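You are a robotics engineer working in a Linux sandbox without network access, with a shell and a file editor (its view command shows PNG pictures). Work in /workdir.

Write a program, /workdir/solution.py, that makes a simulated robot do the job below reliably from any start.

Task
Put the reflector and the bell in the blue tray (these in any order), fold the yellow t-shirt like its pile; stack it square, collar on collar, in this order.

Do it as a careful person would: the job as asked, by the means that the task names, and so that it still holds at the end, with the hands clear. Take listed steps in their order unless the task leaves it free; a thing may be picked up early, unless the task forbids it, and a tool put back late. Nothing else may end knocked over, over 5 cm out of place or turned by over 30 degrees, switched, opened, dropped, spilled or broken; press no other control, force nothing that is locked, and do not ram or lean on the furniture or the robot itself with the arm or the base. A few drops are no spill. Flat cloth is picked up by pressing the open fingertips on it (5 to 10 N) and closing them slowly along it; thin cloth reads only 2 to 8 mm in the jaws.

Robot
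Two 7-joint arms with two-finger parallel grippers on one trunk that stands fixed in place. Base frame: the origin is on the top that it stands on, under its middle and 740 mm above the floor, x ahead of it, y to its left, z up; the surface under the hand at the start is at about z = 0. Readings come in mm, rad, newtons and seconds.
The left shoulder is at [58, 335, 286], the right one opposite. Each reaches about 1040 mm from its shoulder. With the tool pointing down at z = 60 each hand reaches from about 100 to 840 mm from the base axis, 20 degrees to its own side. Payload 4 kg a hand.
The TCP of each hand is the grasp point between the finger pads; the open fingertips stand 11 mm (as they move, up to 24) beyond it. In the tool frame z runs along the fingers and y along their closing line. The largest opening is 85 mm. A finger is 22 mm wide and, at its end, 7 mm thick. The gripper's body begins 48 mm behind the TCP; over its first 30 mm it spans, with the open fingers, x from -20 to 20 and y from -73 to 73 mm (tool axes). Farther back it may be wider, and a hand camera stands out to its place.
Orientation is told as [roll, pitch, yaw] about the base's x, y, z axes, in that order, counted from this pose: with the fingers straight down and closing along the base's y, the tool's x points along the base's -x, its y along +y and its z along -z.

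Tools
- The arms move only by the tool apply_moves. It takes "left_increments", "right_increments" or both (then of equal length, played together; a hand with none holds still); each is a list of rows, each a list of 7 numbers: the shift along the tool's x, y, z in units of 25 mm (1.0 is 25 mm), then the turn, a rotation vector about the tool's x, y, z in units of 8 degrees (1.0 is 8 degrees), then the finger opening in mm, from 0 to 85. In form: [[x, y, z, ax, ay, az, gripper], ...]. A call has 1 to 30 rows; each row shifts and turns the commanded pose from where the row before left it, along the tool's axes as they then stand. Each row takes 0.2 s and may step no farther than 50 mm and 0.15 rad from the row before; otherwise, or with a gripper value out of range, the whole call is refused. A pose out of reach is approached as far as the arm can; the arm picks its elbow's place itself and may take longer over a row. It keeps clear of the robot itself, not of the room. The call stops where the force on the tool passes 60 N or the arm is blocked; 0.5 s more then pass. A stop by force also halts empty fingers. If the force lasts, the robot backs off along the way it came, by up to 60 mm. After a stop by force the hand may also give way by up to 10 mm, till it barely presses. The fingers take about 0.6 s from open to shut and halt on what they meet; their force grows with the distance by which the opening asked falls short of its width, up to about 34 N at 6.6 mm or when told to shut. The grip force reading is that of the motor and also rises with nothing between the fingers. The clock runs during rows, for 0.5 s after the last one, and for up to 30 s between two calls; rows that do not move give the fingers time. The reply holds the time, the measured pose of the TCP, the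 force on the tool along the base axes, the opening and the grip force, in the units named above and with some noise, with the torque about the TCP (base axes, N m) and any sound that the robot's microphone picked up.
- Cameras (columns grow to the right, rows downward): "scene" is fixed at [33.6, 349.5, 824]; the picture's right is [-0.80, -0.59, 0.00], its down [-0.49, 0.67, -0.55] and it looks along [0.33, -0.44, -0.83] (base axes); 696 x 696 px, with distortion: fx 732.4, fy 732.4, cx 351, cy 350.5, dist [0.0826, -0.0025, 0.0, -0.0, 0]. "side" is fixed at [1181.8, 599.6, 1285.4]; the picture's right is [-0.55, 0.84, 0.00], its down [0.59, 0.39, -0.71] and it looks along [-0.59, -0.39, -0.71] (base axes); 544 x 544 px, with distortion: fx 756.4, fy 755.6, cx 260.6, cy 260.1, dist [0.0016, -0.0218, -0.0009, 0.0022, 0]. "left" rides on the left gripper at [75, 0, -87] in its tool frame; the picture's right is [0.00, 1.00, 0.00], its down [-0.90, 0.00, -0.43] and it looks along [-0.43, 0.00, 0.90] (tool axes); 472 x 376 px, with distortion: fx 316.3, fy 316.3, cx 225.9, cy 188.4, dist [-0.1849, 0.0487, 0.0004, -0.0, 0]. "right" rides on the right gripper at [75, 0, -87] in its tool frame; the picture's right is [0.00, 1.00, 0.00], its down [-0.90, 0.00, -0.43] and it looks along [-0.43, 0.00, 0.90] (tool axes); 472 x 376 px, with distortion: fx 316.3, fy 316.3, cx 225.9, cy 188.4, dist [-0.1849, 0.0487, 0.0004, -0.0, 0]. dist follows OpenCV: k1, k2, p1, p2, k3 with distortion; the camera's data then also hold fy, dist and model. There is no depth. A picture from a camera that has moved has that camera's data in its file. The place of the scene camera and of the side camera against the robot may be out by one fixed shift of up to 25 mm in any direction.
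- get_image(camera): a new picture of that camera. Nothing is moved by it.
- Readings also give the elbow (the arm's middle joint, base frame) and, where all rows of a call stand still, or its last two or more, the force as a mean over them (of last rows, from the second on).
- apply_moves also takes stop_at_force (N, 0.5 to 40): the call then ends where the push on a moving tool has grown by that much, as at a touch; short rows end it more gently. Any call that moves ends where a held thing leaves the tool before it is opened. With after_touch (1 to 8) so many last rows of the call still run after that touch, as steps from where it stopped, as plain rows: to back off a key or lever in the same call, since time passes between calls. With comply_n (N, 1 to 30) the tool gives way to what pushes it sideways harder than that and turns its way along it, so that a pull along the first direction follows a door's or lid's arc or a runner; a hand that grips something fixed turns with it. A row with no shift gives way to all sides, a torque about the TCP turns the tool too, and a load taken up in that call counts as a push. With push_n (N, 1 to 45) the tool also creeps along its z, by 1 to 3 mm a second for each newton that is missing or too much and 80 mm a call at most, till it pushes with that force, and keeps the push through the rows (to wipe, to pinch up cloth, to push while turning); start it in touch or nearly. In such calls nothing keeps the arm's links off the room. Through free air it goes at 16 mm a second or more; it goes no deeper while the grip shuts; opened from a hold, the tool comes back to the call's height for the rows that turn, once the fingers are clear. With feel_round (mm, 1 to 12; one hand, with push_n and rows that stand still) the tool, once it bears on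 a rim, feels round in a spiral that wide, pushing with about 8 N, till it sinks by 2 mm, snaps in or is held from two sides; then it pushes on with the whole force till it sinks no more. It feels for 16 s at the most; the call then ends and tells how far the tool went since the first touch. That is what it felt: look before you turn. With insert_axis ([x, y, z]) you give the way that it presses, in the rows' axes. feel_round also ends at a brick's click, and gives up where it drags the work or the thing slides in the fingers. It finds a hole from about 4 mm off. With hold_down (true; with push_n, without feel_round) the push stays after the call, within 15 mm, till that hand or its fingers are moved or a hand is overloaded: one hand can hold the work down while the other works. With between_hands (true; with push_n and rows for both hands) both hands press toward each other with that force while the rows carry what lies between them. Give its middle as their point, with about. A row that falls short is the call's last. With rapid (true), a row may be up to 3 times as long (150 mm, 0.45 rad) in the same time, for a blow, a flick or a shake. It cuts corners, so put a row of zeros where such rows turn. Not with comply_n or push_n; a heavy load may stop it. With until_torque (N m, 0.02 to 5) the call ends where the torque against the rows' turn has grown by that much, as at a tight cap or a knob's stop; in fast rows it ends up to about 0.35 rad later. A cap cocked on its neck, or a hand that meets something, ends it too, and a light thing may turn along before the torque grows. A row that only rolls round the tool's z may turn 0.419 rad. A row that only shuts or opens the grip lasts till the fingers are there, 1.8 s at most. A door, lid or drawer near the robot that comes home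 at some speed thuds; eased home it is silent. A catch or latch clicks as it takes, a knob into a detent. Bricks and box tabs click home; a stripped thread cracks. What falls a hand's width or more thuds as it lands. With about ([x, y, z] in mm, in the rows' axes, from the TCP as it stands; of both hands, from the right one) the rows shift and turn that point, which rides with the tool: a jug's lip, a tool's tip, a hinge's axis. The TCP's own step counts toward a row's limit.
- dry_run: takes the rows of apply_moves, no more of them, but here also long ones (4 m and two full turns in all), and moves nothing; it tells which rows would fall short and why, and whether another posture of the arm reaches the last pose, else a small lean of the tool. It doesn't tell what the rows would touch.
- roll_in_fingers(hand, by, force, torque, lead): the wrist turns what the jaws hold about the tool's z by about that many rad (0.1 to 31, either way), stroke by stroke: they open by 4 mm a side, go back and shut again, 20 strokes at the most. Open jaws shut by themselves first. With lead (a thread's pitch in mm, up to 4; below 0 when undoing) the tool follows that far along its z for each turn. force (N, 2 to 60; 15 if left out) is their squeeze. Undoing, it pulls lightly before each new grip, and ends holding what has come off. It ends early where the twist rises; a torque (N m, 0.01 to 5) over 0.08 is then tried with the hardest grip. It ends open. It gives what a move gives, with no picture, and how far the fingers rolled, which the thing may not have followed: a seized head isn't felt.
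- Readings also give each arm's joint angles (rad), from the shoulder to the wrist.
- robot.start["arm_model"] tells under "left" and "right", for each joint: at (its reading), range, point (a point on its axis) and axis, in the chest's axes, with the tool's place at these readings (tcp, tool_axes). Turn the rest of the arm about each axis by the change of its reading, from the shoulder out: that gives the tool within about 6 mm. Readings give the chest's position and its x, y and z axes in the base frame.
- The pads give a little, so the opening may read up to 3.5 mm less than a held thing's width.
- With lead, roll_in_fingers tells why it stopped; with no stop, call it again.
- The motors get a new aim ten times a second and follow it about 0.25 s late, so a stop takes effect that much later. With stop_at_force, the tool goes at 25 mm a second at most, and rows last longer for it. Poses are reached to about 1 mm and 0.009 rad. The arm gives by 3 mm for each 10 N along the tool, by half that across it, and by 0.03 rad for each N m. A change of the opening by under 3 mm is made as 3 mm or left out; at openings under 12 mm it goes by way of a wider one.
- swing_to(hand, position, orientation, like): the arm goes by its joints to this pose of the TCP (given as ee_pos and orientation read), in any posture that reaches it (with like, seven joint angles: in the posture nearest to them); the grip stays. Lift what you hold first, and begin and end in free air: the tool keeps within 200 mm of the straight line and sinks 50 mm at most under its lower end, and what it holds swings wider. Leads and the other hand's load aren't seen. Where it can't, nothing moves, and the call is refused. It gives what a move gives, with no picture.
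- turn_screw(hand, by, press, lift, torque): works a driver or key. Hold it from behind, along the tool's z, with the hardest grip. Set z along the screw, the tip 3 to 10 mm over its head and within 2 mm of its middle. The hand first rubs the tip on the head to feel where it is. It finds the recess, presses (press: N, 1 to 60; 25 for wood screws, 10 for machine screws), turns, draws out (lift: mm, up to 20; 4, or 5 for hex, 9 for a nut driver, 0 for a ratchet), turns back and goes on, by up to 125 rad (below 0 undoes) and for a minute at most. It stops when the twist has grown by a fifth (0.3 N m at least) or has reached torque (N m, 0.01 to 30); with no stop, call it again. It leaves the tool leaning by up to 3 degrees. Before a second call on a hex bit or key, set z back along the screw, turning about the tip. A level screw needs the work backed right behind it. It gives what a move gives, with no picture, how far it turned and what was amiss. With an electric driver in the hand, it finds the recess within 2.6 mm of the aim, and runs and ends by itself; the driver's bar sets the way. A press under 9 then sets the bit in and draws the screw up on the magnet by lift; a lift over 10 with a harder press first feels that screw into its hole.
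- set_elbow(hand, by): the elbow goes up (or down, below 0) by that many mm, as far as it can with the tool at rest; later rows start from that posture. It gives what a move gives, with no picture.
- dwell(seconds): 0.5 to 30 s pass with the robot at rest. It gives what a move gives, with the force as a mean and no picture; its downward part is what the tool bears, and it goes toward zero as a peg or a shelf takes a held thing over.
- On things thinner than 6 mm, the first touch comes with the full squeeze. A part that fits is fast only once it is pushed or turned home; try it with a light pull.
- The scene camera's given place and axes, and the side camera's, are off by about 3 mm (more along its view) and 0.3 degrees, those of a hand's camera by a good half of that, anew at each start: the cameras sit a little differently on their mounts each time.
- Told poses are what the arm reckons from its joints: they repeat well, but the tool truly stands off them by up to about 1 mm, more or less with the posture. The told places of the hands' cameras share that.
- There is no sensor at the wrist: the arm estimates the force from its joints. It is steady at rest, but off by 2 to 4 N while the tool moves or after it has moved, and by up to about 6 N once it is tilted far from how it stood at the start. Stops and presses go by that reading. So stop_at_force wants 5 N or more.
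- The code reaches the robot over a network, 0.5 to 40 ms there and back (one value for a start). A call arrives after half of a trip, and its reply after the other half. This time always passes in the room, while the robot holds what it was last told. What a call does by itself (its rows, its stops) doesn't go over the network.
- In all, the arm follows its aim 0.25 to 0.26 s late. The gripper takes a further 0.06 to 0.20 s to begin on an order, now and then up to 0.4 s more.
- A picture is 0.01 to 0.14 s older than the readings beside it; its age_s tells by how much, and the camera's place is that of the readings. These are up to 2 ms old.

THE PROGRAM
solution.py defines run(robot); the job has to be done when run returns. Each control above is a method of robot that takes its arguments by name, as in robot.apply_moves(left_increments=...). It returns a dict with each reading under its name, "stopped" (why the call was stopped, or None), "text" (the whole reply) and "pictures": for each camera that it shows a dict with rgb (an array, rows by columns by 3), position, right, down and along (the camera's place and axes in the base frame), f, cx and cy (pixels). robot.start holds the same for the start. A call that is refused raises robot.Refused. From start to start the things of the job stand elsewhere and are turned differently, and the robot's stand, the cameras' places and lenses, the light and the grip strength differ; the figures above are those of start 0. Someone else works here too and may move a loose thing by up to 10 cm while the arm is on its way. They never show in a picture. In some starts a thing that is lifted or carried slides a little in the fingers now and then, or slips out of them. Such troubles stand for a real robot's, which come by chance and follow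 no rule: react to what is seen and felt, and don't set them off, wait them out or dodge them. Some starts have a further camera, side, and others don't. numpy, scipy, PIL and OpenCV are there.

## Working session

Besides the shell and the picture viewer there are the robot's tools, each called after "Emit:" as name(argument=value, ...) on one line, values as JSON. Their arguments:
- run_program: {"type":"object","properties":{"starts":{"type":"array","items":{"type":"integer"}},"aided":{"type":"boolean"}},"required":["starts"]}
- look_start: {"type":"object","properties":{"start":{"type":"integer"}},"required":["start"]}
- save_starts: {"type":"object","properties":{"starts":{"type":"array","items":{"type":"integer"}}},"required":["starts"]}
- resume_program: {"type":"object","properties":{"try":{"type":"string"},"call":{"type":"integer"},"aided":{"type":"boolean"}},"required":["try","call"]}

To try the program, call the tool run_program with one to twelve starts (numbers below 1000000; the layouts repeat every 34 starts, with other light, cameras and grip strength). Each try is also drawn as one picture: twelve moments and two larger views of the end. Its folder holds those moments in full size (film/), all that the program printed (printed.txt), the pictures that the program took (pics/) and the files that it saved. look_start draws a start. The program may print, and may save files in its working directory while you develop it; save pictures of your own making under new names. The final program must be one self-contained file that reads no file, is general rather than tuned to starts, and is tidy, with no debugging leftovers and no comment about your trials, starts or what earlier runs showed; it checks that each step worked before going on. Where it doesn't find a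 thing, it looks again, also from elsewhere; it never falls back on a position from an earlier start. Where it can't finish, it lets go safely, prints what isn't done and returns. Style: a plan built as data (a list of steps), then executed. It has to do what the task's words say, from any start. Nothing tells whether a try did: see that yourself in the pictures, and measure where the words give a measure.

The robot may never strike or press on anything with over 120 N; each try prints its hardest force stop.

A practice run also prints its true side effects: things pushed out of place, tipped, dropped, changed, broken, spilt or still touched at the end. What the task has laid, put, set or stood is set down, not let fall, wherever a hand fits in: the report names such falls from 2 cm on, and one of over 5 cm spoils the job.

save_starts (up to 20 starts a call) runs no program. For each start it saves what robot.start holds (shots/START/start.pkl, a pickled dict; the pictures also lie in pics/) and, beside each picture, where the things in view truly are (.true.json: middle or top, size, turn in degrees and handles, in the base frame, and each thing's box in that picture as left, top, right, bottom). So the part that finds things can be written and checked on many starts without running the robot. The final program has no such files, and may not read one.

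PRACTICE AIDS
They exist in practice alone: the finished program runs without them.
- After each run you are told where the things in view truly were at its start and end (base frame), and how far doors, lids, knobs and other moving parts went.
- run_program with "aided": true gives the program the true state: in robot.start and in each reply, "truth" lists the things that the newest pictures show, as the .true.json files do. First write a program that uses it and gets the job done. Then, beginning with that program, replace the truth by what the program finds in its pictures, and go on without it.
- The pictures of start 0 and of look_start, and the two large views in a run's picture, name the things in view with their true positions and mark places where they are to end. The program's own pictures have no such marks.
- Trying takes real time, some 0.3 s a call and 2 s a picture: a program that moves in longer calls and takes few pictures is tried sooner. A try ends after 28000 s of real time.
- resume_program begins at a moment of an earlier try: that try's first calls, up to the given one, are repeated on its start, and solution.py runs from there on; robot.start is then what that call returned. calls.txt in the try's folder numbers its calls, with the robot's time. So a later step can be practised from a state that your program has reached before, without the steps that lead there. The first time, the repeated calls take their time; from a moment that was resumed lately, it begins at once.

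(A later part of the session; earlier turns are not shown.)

```bash
cd /workdir; wc -l src/*.py dev/*.py; cat src/a_head.py src/b_arm.py
```

```text
    81 src/a_head.py
   200 src/b_arm.py
   147 src/c_move.py
   139 src/d_look.py
   156 src/e_find.py
   208 src/f_scene.py
   107 src/g_cloth.py
   149 src/h_fold.py
   131 src/i_steps.py
    40 dev/base0.py
    55 dev/base1.py
    15 dev/e1.py
    23 dev/e2.py
    43 dev/e3.py
    28 dev/e4.py
    14 dev/geo.py
    40 dev/hooks.py
    28 dev/lib.py
    29 dev/maps.py
    16 dev/marks.py
    37 dev/mock.py
    15 dev/mont.py
    11 dev/num.py
    17 dev/overview.py
    21 dev/rect.py
    13 dev/stages.py
    13 dev/t.py
     9 dev/t58.py
    20 dev/t_close.py
    15 dev/t_find.py
    17 dev/t_model.py
     9 dev/t_mosaic.py
    14 dev/util.py
   144 dev/x1.py
    10 dev/x2.py
    10 dev/x3.py
    14 dev/x4.py
  2038 total
"""Put the reflector and the bell in the tray, fold the t-shirt and stack it on its pile.

Lengths are in mm and angles in rad, in the robot's base frame. A hand's pose is the array
(x, y, z, yaw, lean_x, lean_y): the place of the shut fingertips, the turn about the vertical,
and the angle by which the fingers point away from straight down, as a vector on the table.
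"""
import itertools
from dataclasses import dataclass, field

import cv2
import numpy as np
from scipy import ndimage
from scipy.optimize import least_squares
from scipy.spatial.transform import Rotation

HANDS = ("left", "right")
SIDE = {"left": 1.0, "right": -1.0}
OTHER = {"left": "right", "right": "left"}


class Setback(Exception):
    """A step did not go as planned; the scene has to be looked at again."""


def unit(v):
    v = np.asarray(v, float)
    return v / np.maximum(np.linalg.norm(v, axis=-1, keepdims=True), 1e-9)


def heading(angle):
    return np.stack([np.cos(angle), np.sin(angle)], -1)


def bearing(v):
    v = np.asarray(v, float)
    return np.arctan2(v[..., 1], v[..., 0])


def across(v):
    """A vector on the table, turned left by a right angle."""
    v = np.asarray(v, float)
    return np.stack([-v[..., 1], v[..., 0]], -1)


def wrap(angle, period=2 * np.pi):
    return (angle + period / 2) % period - period / 2


def over(value):
    return np.maximum(value, 0.0)


def at_height(xy, z):
    return np.array([xy[0], xy[1], z], float)


@dataclass
class Box:
    """An upright box on the table: its length lies along the direction angle."""
    middle: np.ndarray
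    angle: float
    length: float
    width: float
    height: float = 0.0

    def local(self, xy):
        d = np.asarray(xy, float)[..., :2] - self.middle
        axis = heading(self.angle)
        return np.stack([d @ axis, d @ across(axis)], -1)

    def point(self, along, aside=0.0):
        axis = heading(self.angle)
        return self.middle + np.multiply.outer(along, axis) + np.multiply.outer(aside, across(axis))

    def corners(self):
        return self.point(np.array([1, 1, -1, -1]) * self.length / 2, np.array([1, -1, -1, 1]) * self.width / 2)

    def distance(self, xy):
        """Distance from the outline; negative inside."""
        d = np.abs(self.local(xy)) - [self.length / 2, self.width / 2]
        return np.linalg.norm(over(d), axis=-1) + np.minimum(d.max(-1), 0)


# ---------------------------------------------------------------- the arms' geometry

TOOL_DOWN = np.diag([-1.0, 1.0, -1.0])
UPPER_ARM, FOREARM, WRIST_TO_TCP, TCP_TO_TIP = 421.0, 314.0, 309.5, 24.0
SHOULDER = {hand: np.array([60.0, 330.0 * SIDE[hand], 286.0]) for hand in HANDS}
# Balls (x, y, z, radius) that cover a hand, in its tool frame; the first are the fingers.
HAND_BALLS = np.array([
    (0, 0, 0, 24), (0, 36, -45, 31), (0, -36, -45, 31), (0, 0, -95, 45), (-45, 0, -95, 32), (75, 0, -87, 27),
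    (55, 22, -175, 34), (55, -22, -175, 34), (0, 0, -160, 44), (0, 0, -235, 50), (0, 0, -310, 58)], float)
ARM_RADII = np.concatenate([HAND_BALLS[:, 3], [52, 52, 52, 65, 60, 58, 58, 58]])
COLUMN_BALLS = {hand: np.array([(*SHOULDER[hand][:2], z, r) for z, r in
                                ((30, 50), (90, 50), (150, 50), (215, 54), (286, 60))]) for hand in HANDS}
MAST_BALLS = np.array([(0, 0, 25, 55), (0, 0, 75, 58)] + [(-15, 0, z, 40) for z in range(130, 900, 60)], float)
PITCHES = np.radians(np.arange(-52.5, 53, 7.5))
ROLLS = np.radians([-45, -30, -15, 0, 15, 30, 45])
TOO_TIGHT = 30.0


def tool_axes(pose):
    """The tool's axes, as the columns of a matrix, for any array of poses."""
    flat = np.reshape(pose, (-1, 6))
    zero = np.zeros(len(flat))
    lean = Rotation.from_rotvec(np.stack([flat[:, 5], -flat[:, 4], zero], -1)).as_matrix()
    yaw = Rotation.from_rotvec(np.stack([zero, zero, flat[:, 3]], -1)).as_matrix()
    return (lean @ yaw @ TOOL_DOWN).reshape(np.shape(pose)[:-1] + (3, 3))


def tcp_of(pose):
    return pose[..., :3] - TCP_TO_TIP * tool_axes(pose)[..., 2]


def easy_yaw(hand, xy):
    """The yaw that leaves the last joint in the middle of its range."""
    return bearing(np.asarray(xy)[..., :2] - SHOULDER[hand][:2]) + SIDE[hand] * np.pi


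def pose_from_reading(hand, reading):
    axes = Rotation.from_euler("xyz", reading[hand + "_orientation"]).as_matrix() @ TOOL_DOWN
    tip = np.array(reading[hand + "_ee_pos"]) + TCP_TO_TIP * axes[:, 2]
    lean = unit(axes[:2, 2]) * np.arccos(np.clip(-axes[2, 2], -1, 1))
    upright = Rotation.from_rotvec([-lean[1], lean[0], 0]).as_matrix() @ axes
    rough = easy_yaw(hand, tip) - SIDE[hand] * reading[hand + "_joint angles"][6]
    return np.array([*tip, rough + wrap(bearing(-upright[:2, 0]) - rough), *lean])


def posture(hand, pose):
    """The arm with its elbow up: joint angles, shoulder-to-wrist distance and covering balls."""
    axes = tool_axes(pose)
    tool_x, tool_z = axes[..., 0], axes[..., 2]
    tcp = pose[..., :3] - TCP_TO_TIP * tool_z
    wrist = tcp - WRIST_TO_TCP * tool_z
    reach = wrist - SHOULDER[hand]
    span = np.linalg.norm(reach, axis=-1)
    held = np.clip(span, 200, UPPER_ARM + FOREARM - 1)
    swing = bearing(reach)
    out = np.concatenate([heading(swing), np.zeros(swing.shape + (1,))], -1)
    aside = np.cross([0.0, 0.0, 1.0], out)
    lift = (np.arctan2(np.hypot(reach[..., 0], reach[..., 1]), reach[..., 2])
            - np.arccos((UPPER_ARM ** 2 + held ** 2 - FOREARM ** 2) / (2 * UPPER_ARM * held)))
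    bend = np.arccos((held ** 2 - UPPER_ARM ** 2 - FOREARM ** 2) / (2 * UPPER_ARM * FOREARM))
    elbow = SHOULDER[hand] + UPPER_ARM * (np.sin(lift)[..., None] * out + np.cos(lift)[..., None] * [0, 0, 1.0])
    fore = unit(wrist - elbow)
    twist = np.arctan2((tool_z * aside).sum(-1), (tool_z * np.cross(aside, fore)).sum(-1))
    nod = np.arccos(np.clip((fore * tool_z).sum(-1), -1, 1))
    hinge = unit(np.cross(fore, tool_z))
    rough = pose[..., 3] - swing - SIDE[hand] * np.pi
    exact = np.arctan2((tool_x * hinge).sum(-1), (tool_x * np.cross(tool_z, hinge)).sum(-1))
    roll = rough + wrap(exact - rough)
    joints = np.stack([-SIDE[hand] * swing, lift, 0 * lift, bend, twist, nod, -SIDE[hand] * roll], -1)
    links = ([wrist + k * (elbow - wrist) for k in (0.25, 0.5, 0.75, 1.0)]
             + [elbow + k * (SHOULDER[hand] - elbow) for k in (0.2, 0.4, 0.6, 0.8)])
    balls = np.concatenate([tcp[..., None, :] + np.swapaxes(axes @ HAND_BALLS[:, :3].T, -1, -2),
                            np.stack(links, -2)], -2)
    return joints, span, balls


def gap(balls, radii, others, other_radii):
    """The least distance between two sets of balls."""
    a, b = balls.astype(np.float32), others.astype(np.float32)
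    squared = (a * a).sum(-1)[..., :, None] + (b * b).sum(-1)[..., None, :] - 2 * a @ np.swapaxes(b, -1, -2)
    return (np.sqrt(over(squared)) - (radii[:, None] + other_radii).astype(np.float32)).min((-1, -2))


def crowding(clearance, wanted):
    return (over(wanted - clearance) / wanted) ** 2 * 10 + over(-clearance) * 4


def strain(hand, pose, boxes):
    """How near poses come to joint limits, singular postures and fixed things; also the arm's balls."""
    joints, span, balls = posture(hand, pose)
    lift, twist, nod, roll = joints[..., 1], joints[..., 4], joints[..., 5], joints[..., 6]
    cost = 10 * ((over(275 - span) / 18) ** 2 + (over(span - 690) / 20) ** 2 + (over(0.2 - lift) / 0.1) ** 2
                 + (over(0.55 - nod) / 0.12) ** 2 + (over(nod - 1.75) / 0.12) ** 2
                 + (over(np.abs(twist) - 0.8) / 0.3) ** 2 + (over(np.abs(roll) - 2.3) / 0.25) ** 2)
    fixed = np.concatenate([MAST_BALLS, COLUMN_BALLS[OTHER[hand]]])
    own, count = COLUMN_BALLS[hand], len(HAND_BALLS)
    cost += crowding(gap(balls, ARM_RADII, fixed[:, :3], fixed[:, 3]), 20)
    cost += crowding(gap(balls[..., :count, :], ARM_RADII[:count], own[:, :3], own[:, 3]), 20)
    body, radii = balls[..., 1:count, :], ARM_RADII[1:count]
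    room = body[..., 2] - radii
    for box in boxes:
        room = np.minimum(room, np.hypot(over(box.distance(body)), over(body[..., 2] - box.height)) - radii)
    return cost + crowding(room.min(-1), 10), balls


@dataclass
class Track:
    """Where one hand's fingertips go, and what is asked of the hand's orientation on the way."""
    points: np.ndarray
    level: list                 # at which points both fingertips have to be equally high
    closing: float = 0.0        # the wished direction of the closing line at the first point
    insist: float = 0.0         # how much that direction matters
    turns: list = None          # the hand's turn since the first point
    leans: np.ndarray = None    # the wished lean
    poses: dict = field(default_factory=dict)   # whole poses that are fixed, by index
    rigid: bool = False         # what is held has to stay level, so the hand's tilt may not change


class Choices:
    """All orientations that a hand could take along a track, with their own cost."""

    def __init__(self, hand, track, boxes):
        points = np.asarray(track.points, float)
        count = len(points)
        turns = np.zeros(count) if track.turns is None else np.asarray(track.turns, float)
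        wished = np.zeros((count, 2)) if track.leans is None else np.asarray(track.leans, float)
        if track.poses:
            index, pose = next(iter(track.poses.items()))
            yaws = np.array([pose[3] - turns[index]])
        else:
            easy = easy_yaw(hand, points[0])
            yaws = easy + wrap(track.closing + np.pi / 2 - easy, np.pi / 12) + np.arange(-10, 11) * np.pi / 12
        self.first = track.insist * np.sin(yaws + np.pi / 2 - track.closing) ** 2
        self.first += 0.15 * (yaws - easy_yaw(hand, points[0])) ** 2
        self.poses, self.costs, self.balls, self.rigid = [], [], [], track.rigid
        for k, point in enumerate(points):
            tilts = np.array(list(itertools.product(PITCHES, [0.0] if track.level[k] else ROLLS)))
            yaw = (yaws + turns[k])[:, None]
            poses = np.zeros((len(yaws), len(tilts), 6))
            poses[..., :3], poses[..., 3] = point, yaw
            poses[..., 4:] = tilts[:, :1] * heading(yaw) + tilts[:, 1:] * across(heading(yaw))
            if k in track.poses:
                poses = np.array(track.poses[k])[None, None]
            cost, balls = strain(hand, poses, boxes)
            weight = 9.0 if track.level[k] or wished[k].any() else 2.0
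            cost = cost + weight * ((poses[..., 4:] - wished[k]) ** 2).sum(-1)
            self.poses.append(poses)
            self.costs.append(cost * (k not in track.poses))
            self.balls.append(balls)

    def best(self, other=None):
        """The cheapest smooth choice beside the other arm's balls: poses, balls, own cost, crowding."""
        total, links, meeting = self.first[:, None], [], []
        for k, poses in enumerate(self.poses):
            meeting.append(0 * self.costs[k] if other is None
                           else crowding(gap(self.balls[k], ARM_RADII, other[k], ARM_RADII), 35))
            if k:
                change = poses[:, :, None, 4:] - self.poses[k - 1][:, None, :, 4:]
                change = 1e3 * (1 - np.eye(len(PITCHES))) if self.rigid else 4.0 * (change ** 2).sum(-1)
                options = total[:, None, :] + change
                links.append(options.argmin(-1))
                total = options.min(-1)
            total = total + self.costs[k] + meeting[k]
        yaw, tilt = np.unravel_index(total.argmin(), total.shape)
        cost, chosen = total[yaw, tilt], [tilt]
        for link in reversed(links):
            chosen.insert(0, link[yaw, chosen[0]])
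        met = sum(m[yaw, t] for m, t in zip(meeting, chosen))
        return (np.array([p[yaw, t] for p, t in zip(self.poses, chosen)]),
                [b[yaw, t] for b, t in zip(self.balls, chosen)], cost - met, met)


def orient(tracks, boxes, resting=None):
    """Poses for the hands along their tracks (a hand without one rests), and the cost per point."""
    choices = {hand: Choices(hand, track, boxes) for hand, track in tracks.items()}
    count = len(next(iter(tracks.values())).points)
    if len(tracks) == 1:
        (hand, choice), = choices.items()
        still = None if resting is None else [posture(OTHER[hand], resting[OTHER[hand]])[2]] * count
        poses, _, cost, met = choice.best(still)
        return {hand: poses}, (cost + met) / count
    results = []
    for hand in HANDS:
        picked = {hand: choices[hand].best()}
        for _ in range(3):
            hand = OTHER[hand]
            picked[hand] = choices[hand].best(picked[OTHER[hand]][1])
        results.append(({h: picked[h][0] for h in HANDS},
                        (sum(picked[h][2] for h in HANDS) + picked[hand][3]) / count))
    return min(results, key=lambda result: result[1])


def worst_strain(paths, boxes):
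    """The highest strain of both arms along paths of equal length, between their points too."""
    fine = {hand: np.concatenate([p[:1]] + [np.linspace(a, b, 4)[1:] for a, b in zip(p, p[1:])])
            for hand, p in paths.items()}
    cost, balls = zip(*(strain(hand, fine[hand], boxes) for hand in HANDS))
    return float((np.maximum(*cost) + crowding(gap(balls[0], ARM_RADII, balls[1], ARM_RADII), 35)).max())
```

```bash
cd /workdir; cat src/c_move.py src/d_look.py
```

```text
# ---------------------------------------------------------------- moving the arms

ROW_SHIFT, ROW_TURN, ROWS_PER_CALL = 46.0, 0.135, 30
OPEN, CLEAR_HEIGHT = 85.0, 150.0


def turned(vectors, angle):
    return np.cos(angle)[..., None] * vectors + np.sin(angle)[..., None] * across(vectors)


def to_polar(hand, pose):
    """A pose as seen from the shoulder: bearing, radius, height, yaw off the easy one, lean out and aside."""
    out = pose[:2] - SHOULDER[hand][:2]
    angle = bearing(out)
    return np.array([angle, np.linalg.norm(out), pose[2], pose[3] - easy_yaw(hand, pose), *turned(pose[4:], -angle)])


def from_polar(hand, polar):
    polar = np.asarray(polar, float)
    angle = polar[..., 0]
    return np.concatenate([SHOULDER[hand][:2] + polar[..., 1:2] * heading(angle), polar[..., 2:3],
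                           (angle + SIDE[hand] * np.pi + polar[..., 3])[..., None],
                           turned(polar[..., 4:], angle)], -1)


def route(hand, start, goal, height):
    """Poses that lead up from start, round the shoulder and down to goal."""
    ends = [to_polar(hand, pose) for pose in (start, goal)]
    if np.linalg.norm(goal[:2] - start[:2]) > 30 or np.abs(goal[3:] - start[3:]).max() > 0.2:
        for end in ends:
            end[2] = max(end[2], height)
    return np.concatenate([[start], from_polar(hand, np.linspace(*ends, 4)), [goal]])


class Arms:
    """Both arms: the poses they were sent to, and the moves from there."""

    def __init__(self, robot):
        self.robot = robot
        self.boxes = []
        self.grip = {hand: OPEN for hand in HANDS}
        self.rows = {hand: [] for hand in HANDS}
        self.busy = set()
        self.reading = robot.start
        self.pose = self.measured()

    def measured(self):
        return {hand: pose_from_reading(hand, self.reading) for hand in HANDS}

    def width(self, hand):
        return self.reading[hand + "_gripper_width"]

    def call(self, control, **arguments):
        try:
            self.reading = getattr(self.robot, control)(**arguments)
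        except self.robot.Refused as refusal:
            self.pose = self.measured()
            raise Setback(f"{control} was refused: {refusal}")

    def add(self, poses=None, grips=None, step=ROW_SHIFT, rows=1):
        """Append rows that lead straight to the poses; the openings hold from the first of them."""
        poses, grips = poses or {}, grips or {}
        for hand, pose in poses.items():
            shift = np.linalg.norm(tcp_of(pose) - tcp_of(self.pose[hand]))
            turn = np.linalg.norm(pose[3:] - self.pose[hand][3:])
            rows = max(rows, int(np.ceil(shift / step)), int(np.ceil(turn / ROW_TURN)))
        if not rows:
            return
        self.grip.update(grips)
        self.busy.update(poses, grips)
        for hand in HANDS:
            way = np.linspace(self.pose[hand], poses.get(hand, self.pose[hand]), rows + 1)
            axes = tool_axes(way)
            back = np.swapaxes(axes[:-1], 1, 2)
            shifts = (back @ np.diff(tcp_of(way), axis=0)[..., None])[..., 0] / 25
            turns = np.degrees(Rotation.from_matrix(back @ axes[1:]).as_rotvec()) / 8
            self.rows[hand] += np.column_stack([shifts, turns, np.full(rows, self.grip[hand])]).tolist()
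            self.pose[hand] = way[-1]

    def play(self, **options):
        """Run the rows collected so far. Without options, the hands have to arrive."""
        rows, busy = self.rows, self.busy or set(HANDS)
        self.rows, self.busy = {hand: [] for hand in HANDS}, set()
        stopped = None
        for first in range(0, len(rows["left"]), ROWS_PER_CALL):
            part = {hand: rows[hand][first:first + ROWS_PER_CALL] for hand in busy}
            self.call("apply_moves", **{hand + "_increments": part[hand] for hand in busy}, **options)
            stopped = self.reading["stopped"]
            if stopped or "out of reach" in self.reading["text"]:
                break
        measured = self.measured()
        short = max(np.linalg.norm(tcp_of(measured[hand]) - tcp_of(self.pose[hand])) for hand in HANDS) > 12
        if stopped or short or options:
            self.pose.update({hand: measured[hand] for hand in busy})
        if (stopped or short) and not options:
            raise Setback(f"the move ended early: {stopped or 'out of reach'}")
        return stopped

    def follow(self, paths, step=ROW_SHIFT):
        for poses in zip(*paths.values()):
            moved = {hand: pose for hand, pose in zip(paths, poses) if np.abs(pose - self.pose[hand]).max() > 1e-6}
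            self.add(moved, step=step, rows=0)

    def swing(self, hand, pose):
        """Go to a pose by the joints, in the posture with the elbow up."""
        turn = Rotation.from_matrix(tool_axes(pose) @ TOOL_DOWN).as_euler("xyz")
        self.call("swing_to", hand=hand, position=tcp_of(pose).tolist(), orientation=turn.tolist(),
                  like=posture(hand, pose)[0].tolist())
        self.pose[hand] = self.measured()[hand]

    def aside(self, hand, others, sight=None):
        """A resting pose that is clear of the other hand's poses and of the balls in sight."""
        polar = np.array([(SIDE[hand] * angle, radius, z, 0, 0, 0) for angle in np.radians(np.arange(-20, 91, 15))
                          for radius in (350, 480) for z in (240, 380)])
        poses = np.concatenate([[self.pose[hand]], from_polar(hand, polar)])
        cost, balls = strain(hand, poses, self.boxes)
        other = posture(OTHER[hand], np.reshape(others, (-1, 6)))[2]
        cost += crowding(gap(balls[:, None], ARM_RADII, other[None], ARM_RADII).min(1), 90)
        if sight is not None:
            cost += crowding(gap(balls, ARM_RADII, sight, np.full(len(sight), 25.0)), 20)
        cost += np.linalg.norm(poses[:, :3] - self.pose[hand][:3], axis=1) / 300 + over(CLEAR_HEIGHT - poses[:, 2])
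        return poses[cost.argmin()]

    def travel(self, goals, grips=None):
        """Append the easiest way through free air to the goals, and set the openings on the way."""
        goals = {**self.pose, **goals}
        orders = [[goals]]
        for first in HANDS:
            second = OTHER[first]
            out_of_the_way = self.aside(second, route(first, self.pose[first], goals[first], CLEAR_HEIGHT))
            orders.append([{first: goals[first]}, {second: goals[second]}])
            orders.append([{second: out_of_the_way}, {first: goals[first]}, {second: goals[second]}])
        options = []
        for order, height in itertools.product(orders, (CLEAR_HEIGHT, 300.0)):
            at, legs = dict(self.pose), []
            for leg in order:
                legs.append({hand: route(hand, at[hand], leg.get(hand, at[hand]), height) for hand in HANDS})
                at.update(leg)
            paths = {hand: np.concatenate([leg[hand] for leg in legs]) for hand in HANDS}
            options.append((worst_strain(paths, self.boxes) + 2 * len(order) + height / 150, paths))
        cost, paths = min(options, key=lambda option: option[0])
        if cost > 4 * TOO_TIGHT + worst_strain({hand: self.pose[hand][None] for hand in HANDS}, self.boxes):
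            raise Setback("there is no free way for the arms")
        self.follow({hand: path[:2] for hand, path in paths.items()})
        self.grip.update(grips or {})
        self.busy.update(grips or {})
        self.follow({hand: path[2:] for hand, path in paths.items()})
# ---------------------------------------------------------------- looking

CAMERA_PLACE = np.array([75.0, 0.0, -87.0])
CAMERA_AXES = np.array([[0.0, 1.0, 0.0], [-0.90, 0.0, -0.43], [-0.43, 0.0, 0.90]]).T


class Sheet:
    """A map of square cells on the table; rows grow with x and columns with y."""

    def __init__(self, low, high, cell):
        self.low, self.cell = np.asarray(low, float), cell
        self.shape = tuple(np.ceil((np.asarray(high) - self.low) / cell).astype(int))
        self.xy = self.place(np.stack(np.indices(self.shape), -1))

    @classmethod
    def around(cls, middle, reach, cell):
        return cls(np.asarray(middle) - reach, np.asarray(middle) + reach, cell)

    def place(self, cells):
        return self.low + self.cell * np.asarray(cells)

    def read(self, image, xy, outside=0.0):
        cells = np.moveaxis((np.asarray(xy)[..., :2] - self.low) / self.cell, -1, 0)
        flat = ndimage.map_coordinates(image, cells.reshape(2, -1), output=np.float32, order=1, cval=outside)
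        return flat.reshape(cells.shape[1:])


def behind_fingers(x, y):
    """Which places of a hand camera's picture (in focal lengths from its middle) the open fingers hide."""
    return (y > 0.115) & (np.abs(x) > 0.305 + 0.35 * over(y - 0.27))


class View:
    """One picture of a hand's camera, with the parts that show the robot itself masked."""

    def __init__(self, picture, balls):
        self.rgb = np.asarray(picture["rgb"])
        self.position = np.asarray(picture["position"], float)
        self.axes = np.array([picture[key] for key in ("right", "down", "along")], float).T
        self.focal = np.array([picture["f"], picture.get("fy", picture["f"])])
        self.middle = np.array([picture["cx"], picture["cy"]])
        self.dist = picture.get("dist", [0.0] * 5)
        rows, columns = np.indices(self.rgb.shape[:2])
        hidden = behind_fingers((columns - self.middle[0]) / self.focal[0], (rows - self.middle[1]) / self.focal[1])
        hidden = hidden.astype(np.uint8)
        for *centre, radius in balls:
            sight = centre - self.position
            first = unit(np.cross(sight, self.axes[:, 0]))
            ring = heading(np.linspace(0, 2 * np.pi, 16)) @ np.array([first, unit(np.cross(sight, first))])
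            outline = self.pixels(centre + 1.1 * radius * ring)
            outline = outline[outline[:, 0] > -999]
            if len(outline) > 2:
                cv2.fillConvexPoly(hidden, cv2.convexHull(outline.astype(np.int32)), 1)
        self.free = 1 - hidden
        self.free[[0, -1]] = self.free[:, [0, -1]] = 0

    def pixels(self, points):
        local = (points - self.position) @ self.axes
        x, y = (local[..., k] / np.maximum(local[..., 2], 1.0) for k in (0, 1))
        k1, k2, p1, p2, k3 = self.dist
        r = np.minimum(x * x + y * y, 3.0)
        gain = 1 + r * (k1 + r * (k2 + r * k3))
        bent = np.stack([x * gain + 2 * p1 * x * y + p2 * (r + 2 * x * x),
                         y * gain + 2 * p2 * x * y + p1 * (r + 2 * y * y)], -1)
        return np.where((r < 3.0)[..., None], bent * self.focal + self.middle, -1000.0)

    def top(self, sheet, z):
        """The picture laid onto the level plane at height z, and where it shows that plane."""
        where = self.pixels(np.dstack([sheet.xy, np.full(sheet.shape, z)])).astype(np.float32)
        return (cv2.remap(self.rgb, where, None, cv2.INTER_CUBIC),
                cv2.remap(self.free, where, None, cv2.INTER_NEAREST) > 0)


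class Mosaic:
    """Several pictures as one: each place is taken from the one that sees it most steeply."""

    def __init__(self, views):
        self.views = views

    def top(self, sheet, z):
        image, best = np.zeros(sheet.shape + (3,), np.uint8), np.zeros(sheet.shape)
        for view in self.views:
            rgb, seen = view.top(sheet, z)
            steepness = seen / (1 + np.linalg.norm(sheet.xy - view.position[:2], axis=-1))
            image[steepness > best] = rgb[steepness > best]
            best = np.maximum(best, steepness)
        return image, best > 0


def viewpoint(arms, points, hands=HANDS, nearest=230.0, avoid=()):
    """The hand and the pose from which the points are all seen, as near and as steeply as may be."""
    aim = points.mean(0)
    offsets = np.arange(-270, 271, 54)
    grid = np.array(list(itertools.product(offsets, offsets, (150, 210, 280, 350, 420, 490),
                                           np.radians(np.arange(-90, 91, 30)), np.radians([-12, 0, 12, 25, 38]))))
    best = []
    for hand in hands:
        tips = np.column_stack([aim[:2] + grid[:, :2], grid[:, 2]])
        yaws = easy_yaw(hand, tips) + grid[:, 3]
        poses = np.column_stack([tips, yaws, -grid[:, 4:] * heading(yaws)])
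        axes = tool_axes(poses)
        cameras = tips + axes @ (CAMERA_PLACE - [0, 0, TCP_TO_TIP])
        local = (points[None] - cameras[:, None]) @ axes @ CAMERA_AXES
        x, y = (local[..., k] / np.maximum(local[..., 2], 1.0) for k in (0, 1))
        hidden = (np.abs(x) > 0.72) | (np.abs(y) > 0.58) | behind_fingers(x, y)
        sight = aim - cameras
        distance = np.linalg.norm(sight, axis=1)
        cost = (40 * hidden.mean(1) + np.abs(distance - nearest) / 80 + 10 * (1 - (sight[:, 2] / distance) ** 2)
                + np.abs(poses[:, 3] - arms.pose[hand][3]) * 0.25
                + np.linalg.norm(tips - arms.pose[hand][:3], axis=1) / 700)
        for view in avoid:
            cost += over(120 - np.linalg.norm(cameras - view.position, axis=1)) / 20
        reachable = np.linalg.norm(tips - (WRIST_TO_TCP + TCP_TO_TIP) * axes[..., 2] - SHOULDER[hand], axis=1) < 700
        few = np.argsort(cost + 100 * ~reachable)[:600]
        cost = cost[few] + strain(hand, poses[few], arms.boxes)[0]
        best.append((cost.min(), hand, poses[few[cost.argmin()]], cameras[few[cost.argmin()]]))
    return min(best, key=lambda choice: choice[0])[1:]


def snap(arms, hand):
    fixed = np.concatenate([MAST_BALLS, *COLUMN_BALLS.values()])
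    other = np.column_stack([posture(OTHER[hand], arms.pose[OTHER[hand]])[2], ARM_RADII])
    return View(arms.robot.get_image(camera=hand)["pictures"][hand], np.concatenate([fixed, other]))


def look_at(arms, points, **wishes):
    """Take a picture that shows the points, with the other arm out of the way."""
    hand, pose, camera = viewpoint(arms, points, **wishes)
    sight = np.linspace(points, np.tile(camera, (len(points), 1)), 8).reshape(-1, 3)
    arms.travel({hand: pose, OTHER[hand]: arms.aside(OTHER[hand], pose, sight)}, {hand: OPEN})
    arms.add(grips={hand: OPEN})
    arms.play()
    return snap(arms, hand)


def disc(middle, radius, z=0.0):
    """Points that stand for a round patch."""
    ring = np.asarray(middle)[:2] + radius * heading(np.arange(12) * np.pi / 6)
    return np.column_stack([ring, np.full(12, z)])
```

```bash
cd /workdir; cat src/e_find.py src/f_scene.py
```

```text
# ---------------------------------------------------------------- finding things

TRAY_SIZE, PILE_SIZE = (170.0, 130.0, 35.0), (229.0, 189.0, 42.0)
REFLECTOR_SIZE, BELL_SIZE = (60.0, 36.0, 24.0), (56.0, 43.0, 35.0)
# Half the outline of a folded shirt, as (toward the collar, aside) from its middle.
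FOLDED_HALF = [(-109, 0), (-109, 76), (-100, 84), (0, 88), (86, 90), (99, 64), (111, 50), (103, 25), (101, 0)]


class Colours:
    """Which cells of a picture have which colour, told by ratios so that the brightness does not matter."""

    def __init__(self, rgb, seen):
        red, green, blue = np.moveaxis(np.log(cv2.GaussianBlur(rgb.astype(np.float32), (0, 0), 0.8) + 6), -1, 0)
        self.seen, self.light, self.warmth = seen, (red + green) / 2, red - blue
        yellowness = 2 * green - red - blue
        brown = seen & (self.warmth > 0.35) & (self.warmth < 1.1) & (np.abs(yellowness) < 0.25)
        self.table_warmth, plain = np.median([self.warmth[brown], yellowness[brown]], 1) if brown.any() else (0.65, 0)
        self.table = brown & (self.warmth > self.table_warmth - 0.25)
        self.yellow = seen & (yellowness > plain + 0.27) & (self.warmth > 0.6)
        self.blue = seen & (green - blue < -0.14) & (self.warmth < -0.2)
        self.red = seen & (red - green > 0.9)


def smoothed(mask, cells):
    return cv2.GaussianBlur(mask.astype(np.float32), (0, 0), cells) > 0.5


def blobs(mask, sheet, least):
    """The connected parts of a mask with at least that area, holes filled, the largest first."""
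    labels, count = ndimage.label(mask)
    areas = np.bincount(labels.ravel(), minlength=count + 1)[1:] * sheet.cell ** 2
    return [ndimage.binary_fill_holes(labels == k + 1) for k in np.argsort(-areas) if areas[k] >= least]


def enclosing_box(xy, height=0.0):
    middle, size, degrees = cv2.minAreaRect(np.asarray(xy, np.float32))
    angle = np.radians(degrees + (90 if size[1] > size[0] else 0))
    return Box(np.array(middle), angle, max(size), min(size), height)


def signed_distance(mask, sheet):
    """For each cell the distance from the mask's edge; negative inside."""
    inside, outside = (cv2.distanceTransform(m.astype(np.uint8), cv2.DIST_L2, 5) for m in (mask, ~mask))
    return (outside - inside + mask - 0.5) * sheet.cell


def mirrored(half):
    half = np.array(half, float)
    return np.concatenate([half, half[::-1] * [1, -1]])


def evenly(line, spacing):
    """Points at even distances along a line."""
    way = np.concatenate([[0], np.cumsum(np.linalg.norm(np.diff(line, axis=0), axis=1))])
    steps = np.linspace(0, way[-1], max(int(way[-1] / spacing), 2), endpoint=False)
    return np.stack([np.interp(steps, way, line[:, k]) for k in (0, 1)], -1)


def fit_outline(sheet, mask, outline, guess):
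    """The place and angle (x, y, angle) at which an outline lies best on a mask's edge, and its misfits."""
    distance = signed_distance(mask, sheet)

    def misfit(place):
        return sheet.read(distance, place[:2] + turned(outline, place[2] / 100), 50.0)

    start = np.array([guess[0], guess[1], guess[2] * 100])
    best = least_squares(lambda step: misfit(start + step - 1), np.ones(3), loss="cauchy", f_scale=5.0, diff_step=0.2)
    place = start + best.x - 1
    return place * [1, 1, 0.01], misfit(place)


def print_mask(colours, cloth, sheet):
    """The cells of a cloth that bear the grey print."""
    inner = signed_distance(cloth, sheet) < -12
    if not (inner & colours.seen).any():
        return inner
    return inner & colours.seen & (colours.warmth < 0.78 * np.median(colours.warmth[inner & colours.seen]))


def find_tray(view, sheet, allowed=True):
    colours = Colours(*view.top(sheet, TRAY_SIZE[2]))
    for blob in blobs(colours.blue & allowed, sheet, 6000):
        box = enclosing_box(sheet.xy[blob], TRAY_SIZE[2])
        if abs(box.length - TRAY_SIZE[0]) < 22 and abs(box.width - TRAY_SIZE[1]) < 22:
            return Box(box.middle, box.angle, *TRAY_SIZE)


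def find_reflector(view, sheet, allowed=True):
    colours = Colours(*view.top(sheet, 20.0))
    for blob in blobs(colours.red & allowed, sheet, 450):
        box = enclosing_box(sheet.xy[blob], REFLECTOR_SIZE[2])
        if 45 < box.length < 80 and 14 < box.width < 55 and colours.seen[box.distance(sheet.xy) < 4].all():
            return box


def find_bell(view, sheet, allowed=True):
    """The bell is a grey disc with a sharp edge all round; its angle is that of its dark lever."""
    colours = Colours(*view.top(sheet, 16.0))
    radius = BELL_SIZE[1] / 2
    steps = np.arange(-int(36 / sheet.cell), int(36 / sheet.cell) + 1) * sheet.cell
    inner = np.hypot(*np.meshgrid(steps, steps)) < radius - 2
    grey = cv2.filter2D(over(1 - np.abs(colours.warmth - 0.1) / 0.6), -1, inner / inner.sum())
    whole = cv2.blur(colours.seen.astype(np.float32), inner.shape, borderType=cv2.BORDER_CONSTANT) > 0.9
    places = sheet.xy[(grey > 0.5) & whole & allowed]
    if not len(places):
        return None
    angles = np.radians(np.arange(0, 360, 5))
    inside, outside = (places[:, None] + (radius + step) * heading(angles[::3]) for step in (-4, 4))
    edge = sum(np.abs(sheet.read(layer, inside) - sheet.read(layer, outside)) * weight
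               for layer, weight in ((colours.warmth, 1.0), (colours.light, 0.4)))
    score = np.sort(edge, axis=1)[:, :16].mean(1)
    if score.max() < 0.2:
        return None
    middle = places[score > 0.95 * score.max()]
    middle = middle[np.linalg.norm(middle - places[score.argmax()], axis=1) < 10].mean(0)
    spokes = middle + np.multiply.outer([radius + 4, radius + 7], heading(angles))
    shade = sheet.read(colours.light + over(colours.warmth) + colours.blue, spokes).mean(0)
    shade = ndimage.gaussian_filter1d(shade, 1.2, mode="wrap") - ndimage.median_filter(shade, 15, mode="wrap")
    return Box(middle, angles[shade.argmin()], *BELL_SIZE)


def find_pile(view, sheet, allowed=True):
    """The pile has the outline of a folded shirt and a print; its angle points to the collar."""
    colours = Colours(*view.top(sheet, PILE_SIZE[2] - 8))
    parts = blobs(colours.yellow & allowed, sheet, 20000)
    if not parts:
        return None
    cloth = np.any(parts, axis=0)
    printed, depth = print_mask(colours, cloth, sheet), -signed_distance(cloth, sheet)
    peaks, count = ndimage.label((depth > 60) & (depth > ndimage.maximum_filter(depth, int(90 / sheet.cell)) - 6))
    outline, fits = evenly(mirrored(FOLDED_HALF), 8), []
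    for peak, angle in itertools.product(range(1, count + 1), np.radians(np.arange(0, 360, 45))):
        place, misfit = fit_outline(sheet, cloth, outline, [*sheet.xy[peaks == peak].mean(0), angle])
        box = Box(place[:2], place[2], *PILE_SIZE)
        along = box.local(sheet.xy[printed & (box.distance(sheet.xy) < -15)])[:, 0]
        chest_print = ((along < 0).sum() - (along > 15).sum()) * sheet.cell ** 2
        fits.append((np.minimum(np.abs(misfit), 15).mean() - np.clip(chest_print / 400, -3, 3), box))
    misfit, box = min(fits, key=lambda fit: fit[0], default=(np.inf, None))
    return box if misfit < 4.5 else None


def table_map(views, sheet):
    """The table as a box, boxes for the foreign things on it, and the cells that have been seen."""
    table, foreign, seen = (np.zeros(sheet.shape) for _ in range(3))
    for view in views:
        colours = Colours(*view.top(sheet, 0.0))
        table += colours.table
        known = (colours.yellow | colours.blue | colours.red).astype(np.uint8)
        foreign += colours.seen & ~colours.table & ~cv2.dilate(known, np.ones((21, 21))).astype(bool)
        seen += colours.seen
    parts = blobs(smoothed(table > seen / 2, 2.0), sheet, 50000)
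    if not parts:
        raise Setback("the table is not in sight")
    box = enclosing_box(sheet.xy[parts[0]])
    things = blobs(smoothed((foreign == seen) & (seen > 0), 2.0) & (box.distance(sheet.xy) < -15), sheet, 4000)
    return box, [enclosing_box(sheet.xy[thing], 110.0) for thing in things], seen > 0
# ---------------------------------------------------------------- the scene and the small things

FINDERS = {"tray": (find_tray, 120.0), "pile": (find_pile, 165.0),
           "reflector": (find_reflector, 70.0), "bell": (find_bell, 70.0)}
# The overview: for each picture the hands' (bearing outward in degrees, radius, lean outward in degrees).
OVERVIEW = [{"left": (50, 400, 10), "right": (50, 400, 10)}, {"left": (0, 430, 20), "right": (0, 430, 20)},
            {"left": (-45, 450, 0)}]
CARRY_HEIGHT, TRAY_FLOOR, TRAY_SLOTS = 50.0, 4.0, (38.0, -38.0)


def raised(pose, height):
    return pose + [0, 0, height, 0, 0, 0]


def resting_on(pose):
    """The pose raised by as much as a leaning fingertip's edge lies below its middle."""
    return raised(pose, 7 * np.sin(np.linalg.norm(pose[4:])))


class Scene:
    """The arms and all that has been seen on the table."""

    def __init__(self, robot):
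        self.arms = Arms(robot)
        self.sheet = Sheet((-250, -1150), (1050, 1150), 3.5)
        self.views, self.fixed, self.things = [], [], {}
        self.table = self.seen = self.shirt = self.frame = self.cloth = None
        self.tried = []

    def note(self, name, box):
        self.things[name] = box
        self.arms.boxes = self.fixed + [box for name, box in self.things.items() if name in ("tray", "pile")]

    def map_table(self):
        self.table, self.fixed, self.seen = table_map(self.views, self.sheet)
        rear = -np.sign(across(heading(self.table.angle))[0]) * (self.table.width / 2 + 500)
        self.fixed.append(Box(self.table.point(0.0, rear), self.table.angle, 4000.0, 1000.0, 2000.0))

    def spot(self, name, views, sheet):
        allowed = self.table.distance(sheet.xy) < (-22 if name == "bell" else 10)
        return next(filter(None, (FINDERS[name][0](view, sheet, allowed) for view in views)), None)

    def places_to_search(self, near):
        """Patches that cover the table within reach: first those not seen yet, then those near a place."""
        places = self.sheet.xy[::70, ::70].reshape(-1, 2)
        reach = np.min([np.linalg.norm(places - SHOULDER[hand][:2], axis=1) for hand in HANDS], 0)
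        places = places[(self.table.distance(places) < 60) & (places[:, 0] > 100) & (reach < 850)]
        if near is not None:
            return places[np.argsort(np.linalg.norm(places - near, axis=1))]
        return places[np.argsort(self.sheet.read(cv2.blur(self.seen.astype(np.float32), (70, 70)), places))]

    def locate(self, name, hands=HANDS):
        """Measure a thing from close by; search the table if it is not where it was last seen."""
        radius, guess = FINDERS[name][1], self.things.get(name)
        places, views = iter(self.places_to_search(guess and guess.middle)), []
        for _ in range(16):
            if guess is None:
                place = next(places, None)
                if place is None:
                    break
                self.views.append(look_at(self.arms, disc(place, 230), avoid=views))
                self.map_table()
                guess = self.spot(name, self.views[-1:], self.sheet)
                continue
            views.append(look_at(self.arms, disc(guess.middle, radius), hands=hands, avoid=views))
            box = self.spot(name, views[-1:], Sheet.around(guess.middle, radius + 130, 1.5))
            if box and np.linalg.norm(box.middle - guess.middle) < 30:
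                self.note(name, box)
                return box
            guess = box
        raise Setback(f"the {name} was not found")


def survey(scene):
    """Bring the arms into their working posture and get an overview of the table."""
    arms = scene.arms
    for hand in sorted(HANDS, key=lambda hand: -SIDE[hand] * arms.pose[hand][1]):
        arms.swing(hand, from_polar(hand, [0, 400, 330, 0, 0, 0]))
    scene.views = []
    for stands in OVERVIEW:
        arms.travel({hand: from_polar(hand, [SIDE[hand] * np.radians(angle), radius, 450, 0, np.radians(lean), 0])
                     for hand, (angle, radius, lean) in stands.items()}, dict.fromkeys(HANDS, OPEN))
        arms.add()
        arms.play()
        scene.views += [snap(arms, hand) for hand in stands]
    scene.map_table()
    for name in FINDERS:
        box = scene.spot(name, [Mosaic(scene.views), *scene.views], scene.sheet)
        if box:
            scene.note(name, box)
    scene.locate("pile")
    scene.shirt = spot_shirt(scene, Mosaic(scene.views))


def spot_shirt(scene, view):
    """The box round the largest yellow cloth beside the pile."""
    xy = scene.sheet.xy
    loose = (scene.things["pile"].distance(xy) > 25) & (scene.table.distance(xy) < 30)
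    parts = blobs(Colours(*view.top(scene.sheet, 20.0)).yellow & loose, scene.sheet, 9000)
    return enclosing_box(xy[parts[0]], 110.0) if parts else None


def finger_room(middle, closing, opening, boxes):
    """The least distance from the two opened fingers to the boxes."""
    frame = Box(np.asarray(middle)[:2], closing, 0, 0)
    aside, along = np.meshgrid([-11, 0, 11], np.outer([1, -1], opening / 2 + np.array([0, 14])))
    return min((box.distance(frame.point(along, aside)).min() for box in boxes), default=np.inf)


def plan_pick(scene, name):
    """The hand, its opening and its poses (take, lift, carry, set down) for putting a thing in the tray."""
    thing, tray = scene.things[name], scene.things["tray"]
    heap = [scene.shirt] if scene.shirt else []
    others = [box for other, box in scene.things.items() if other != name] + heap
    slot = max((tray.point(along) for along in TRAY_SLOTS),
               key=lambda slot: min([box.distance(slot) for box in others if box is not tray] + [60]))
    grips = ([(90, thing.width), (0, thing.length)] if name == "reflector"
             else [(degrees, thing.width) for degrees in (90, 70, 110, 50, 130)])
    points = np.array([at_height(thing.middle, 3), at_height(thing.middle, CARRY_HEIGHT),
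                       at_height(slot, CARRY_HEIGHT), at_height(slot, 3 + TRAY_FLOOR)])
    options = []
    for (rank, (degrees, width)), hand, flip in itertools.product(enumerate(grips), HANDS, (False, True)):
        closing, opening = thing.angle + np.radians(degrees), min(width + 28, OPEN)
        turn = wrap(tray.angle + np.pi / 2 - closing, np.pi)
        turn -= flip * np.sign(turn) * np.pi
        track = Track(points, [True] * 4, closing, 400, [0, 0, turn, turn], rigid=True)
        poses, cost = orient({hand: track}, scene.fixed + heap + [scene.things["pile"]])
        cost += over(width - 45) / 5 + rank + abs(turn)
        cost += 3 * over(6 - finger_room(thing.middle, closing, opening, others))
        options.append((cost, hand, opening, width, np.array([resting_on(pose) for pose in poses[hand]])))
    cost, *choice = min(options, key=lambda option: option[0])
    if cost > 3 * TOO_TIGHT:
        raise Setback(f"the {name} is out of reach")
    return choice


def lower(arms, hand, pose, force):
    """Go down to a pose or until something is touched; tells how far above the pose the hand ended."""
    arms.add({hand: pose})
    arms.play(stop_at_force=force)
    return arms.pose[hand][2] - pose[2]


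def in_tray(scene, name):
    thing = scene.things.get(name)
    return thing is not None and scene.things["tray"].distance(thing.middle) < -15


def put_in_tray(scene, name):
    arms = scene.arms
    scene.locate("tray")
    scene.locate(name)
    if in_tray(scene, name):
        return
    hand, opening, width, (take, lift, carry, put) = plan_pick(scene, name)
    above = raised(take, 85)
    arms.travel({hand: above, OTHER[hand]: arms.aside(OTHER[hand], [above, take, carry])}, {hand: OPEN})
    arms.add(grips={hand: OPEN})
    arms.play()
    view = snap(arms, hand)
    now = scene.spot(name, [view], Sheet.around(take[:2], 150, 1.5))
    slant = np.linalg.norm(view.position[:2] - take[:2]) / view.position[2]
    if now and np.linalg.norm(now.middle - scene.things[name].middle) > 9 + 16 * slant:
        scene.note(name, now)
        raise Setback(f"the {name} has moved")
    arms.add({hand: lift}, {hand: opening})
    arms.play()
    if lower(arms, hand, take, 10) > 6:
        raise Setback(f"the fingers came down on something beside the {name}")
    arms.add(grips={hand: 0.0})
    arms.add(grips={hand: 0.0})
    arms.play()
    held = arms.width(hand)
    if abs(held - width) > 12:
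        raise Setback(f"the {name} is not in the fingers")
    arms.add({hand: lift}, step=25)
    arms.add({hand: carry}, step=30)
    arms.play()
    if abs(arms.width(hand) - held) > 8:
        raise Setback(f"the {name} slipped out")
    if lower(arms, hand, raised(put, -4), 7) > 26:
        arms.add({hand: carry})
        arms.add({hand: lift}, step=30)
        arms.play()
        lower(arms, hand, raised(take, -4), 7)
        raise Setback(f"the way into the tray was not free for the {name}")
    scene.note(name, Box(put[:2], 0.0, *BELL_SIZE))
    arms.add(grips={hand: min(held + 14, OPEN)}, rows=2)
    arms.add({hand: raised(put, 80)}, step=25)
    arms.play()
    scene.locate("tray")
    scene.locate(name)
    if not in_tray(scene, name):
        raise Setback(f"the {name} is not in the tray")


def let_go(arms):
    """Set down whatever the hands hold, right where they are, and lift them clear."""
    arms.pose = arms.measured()
    holding = [hand for hand in HANDS if arms.grip[hand] < 1 and arms.width(hand) > 1]
    if holding:
        arms.add({hand: raised(arms.pose[hand], min(60 - arms.pose[hand][2], 0)) for hand in holding}, step=25)
        arms.play(stop_at_force=8)
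        for hand in holding:
            lower(arms, hand, resting_on(raised(arms.pose[hand], 4 - arms.pose[hand][2])), 7)
    arms.add(grips={hand: min(arms.width(hand) + 24, OPEN) for hand in HANDS if arms.grip[hand] < 30}, rows=2)
    arms.add({hand: raised(arms.pose[hand], over(110 - arms.pose[hand][2])) for hand in HANDS}, step=25)
    arms.play()
```

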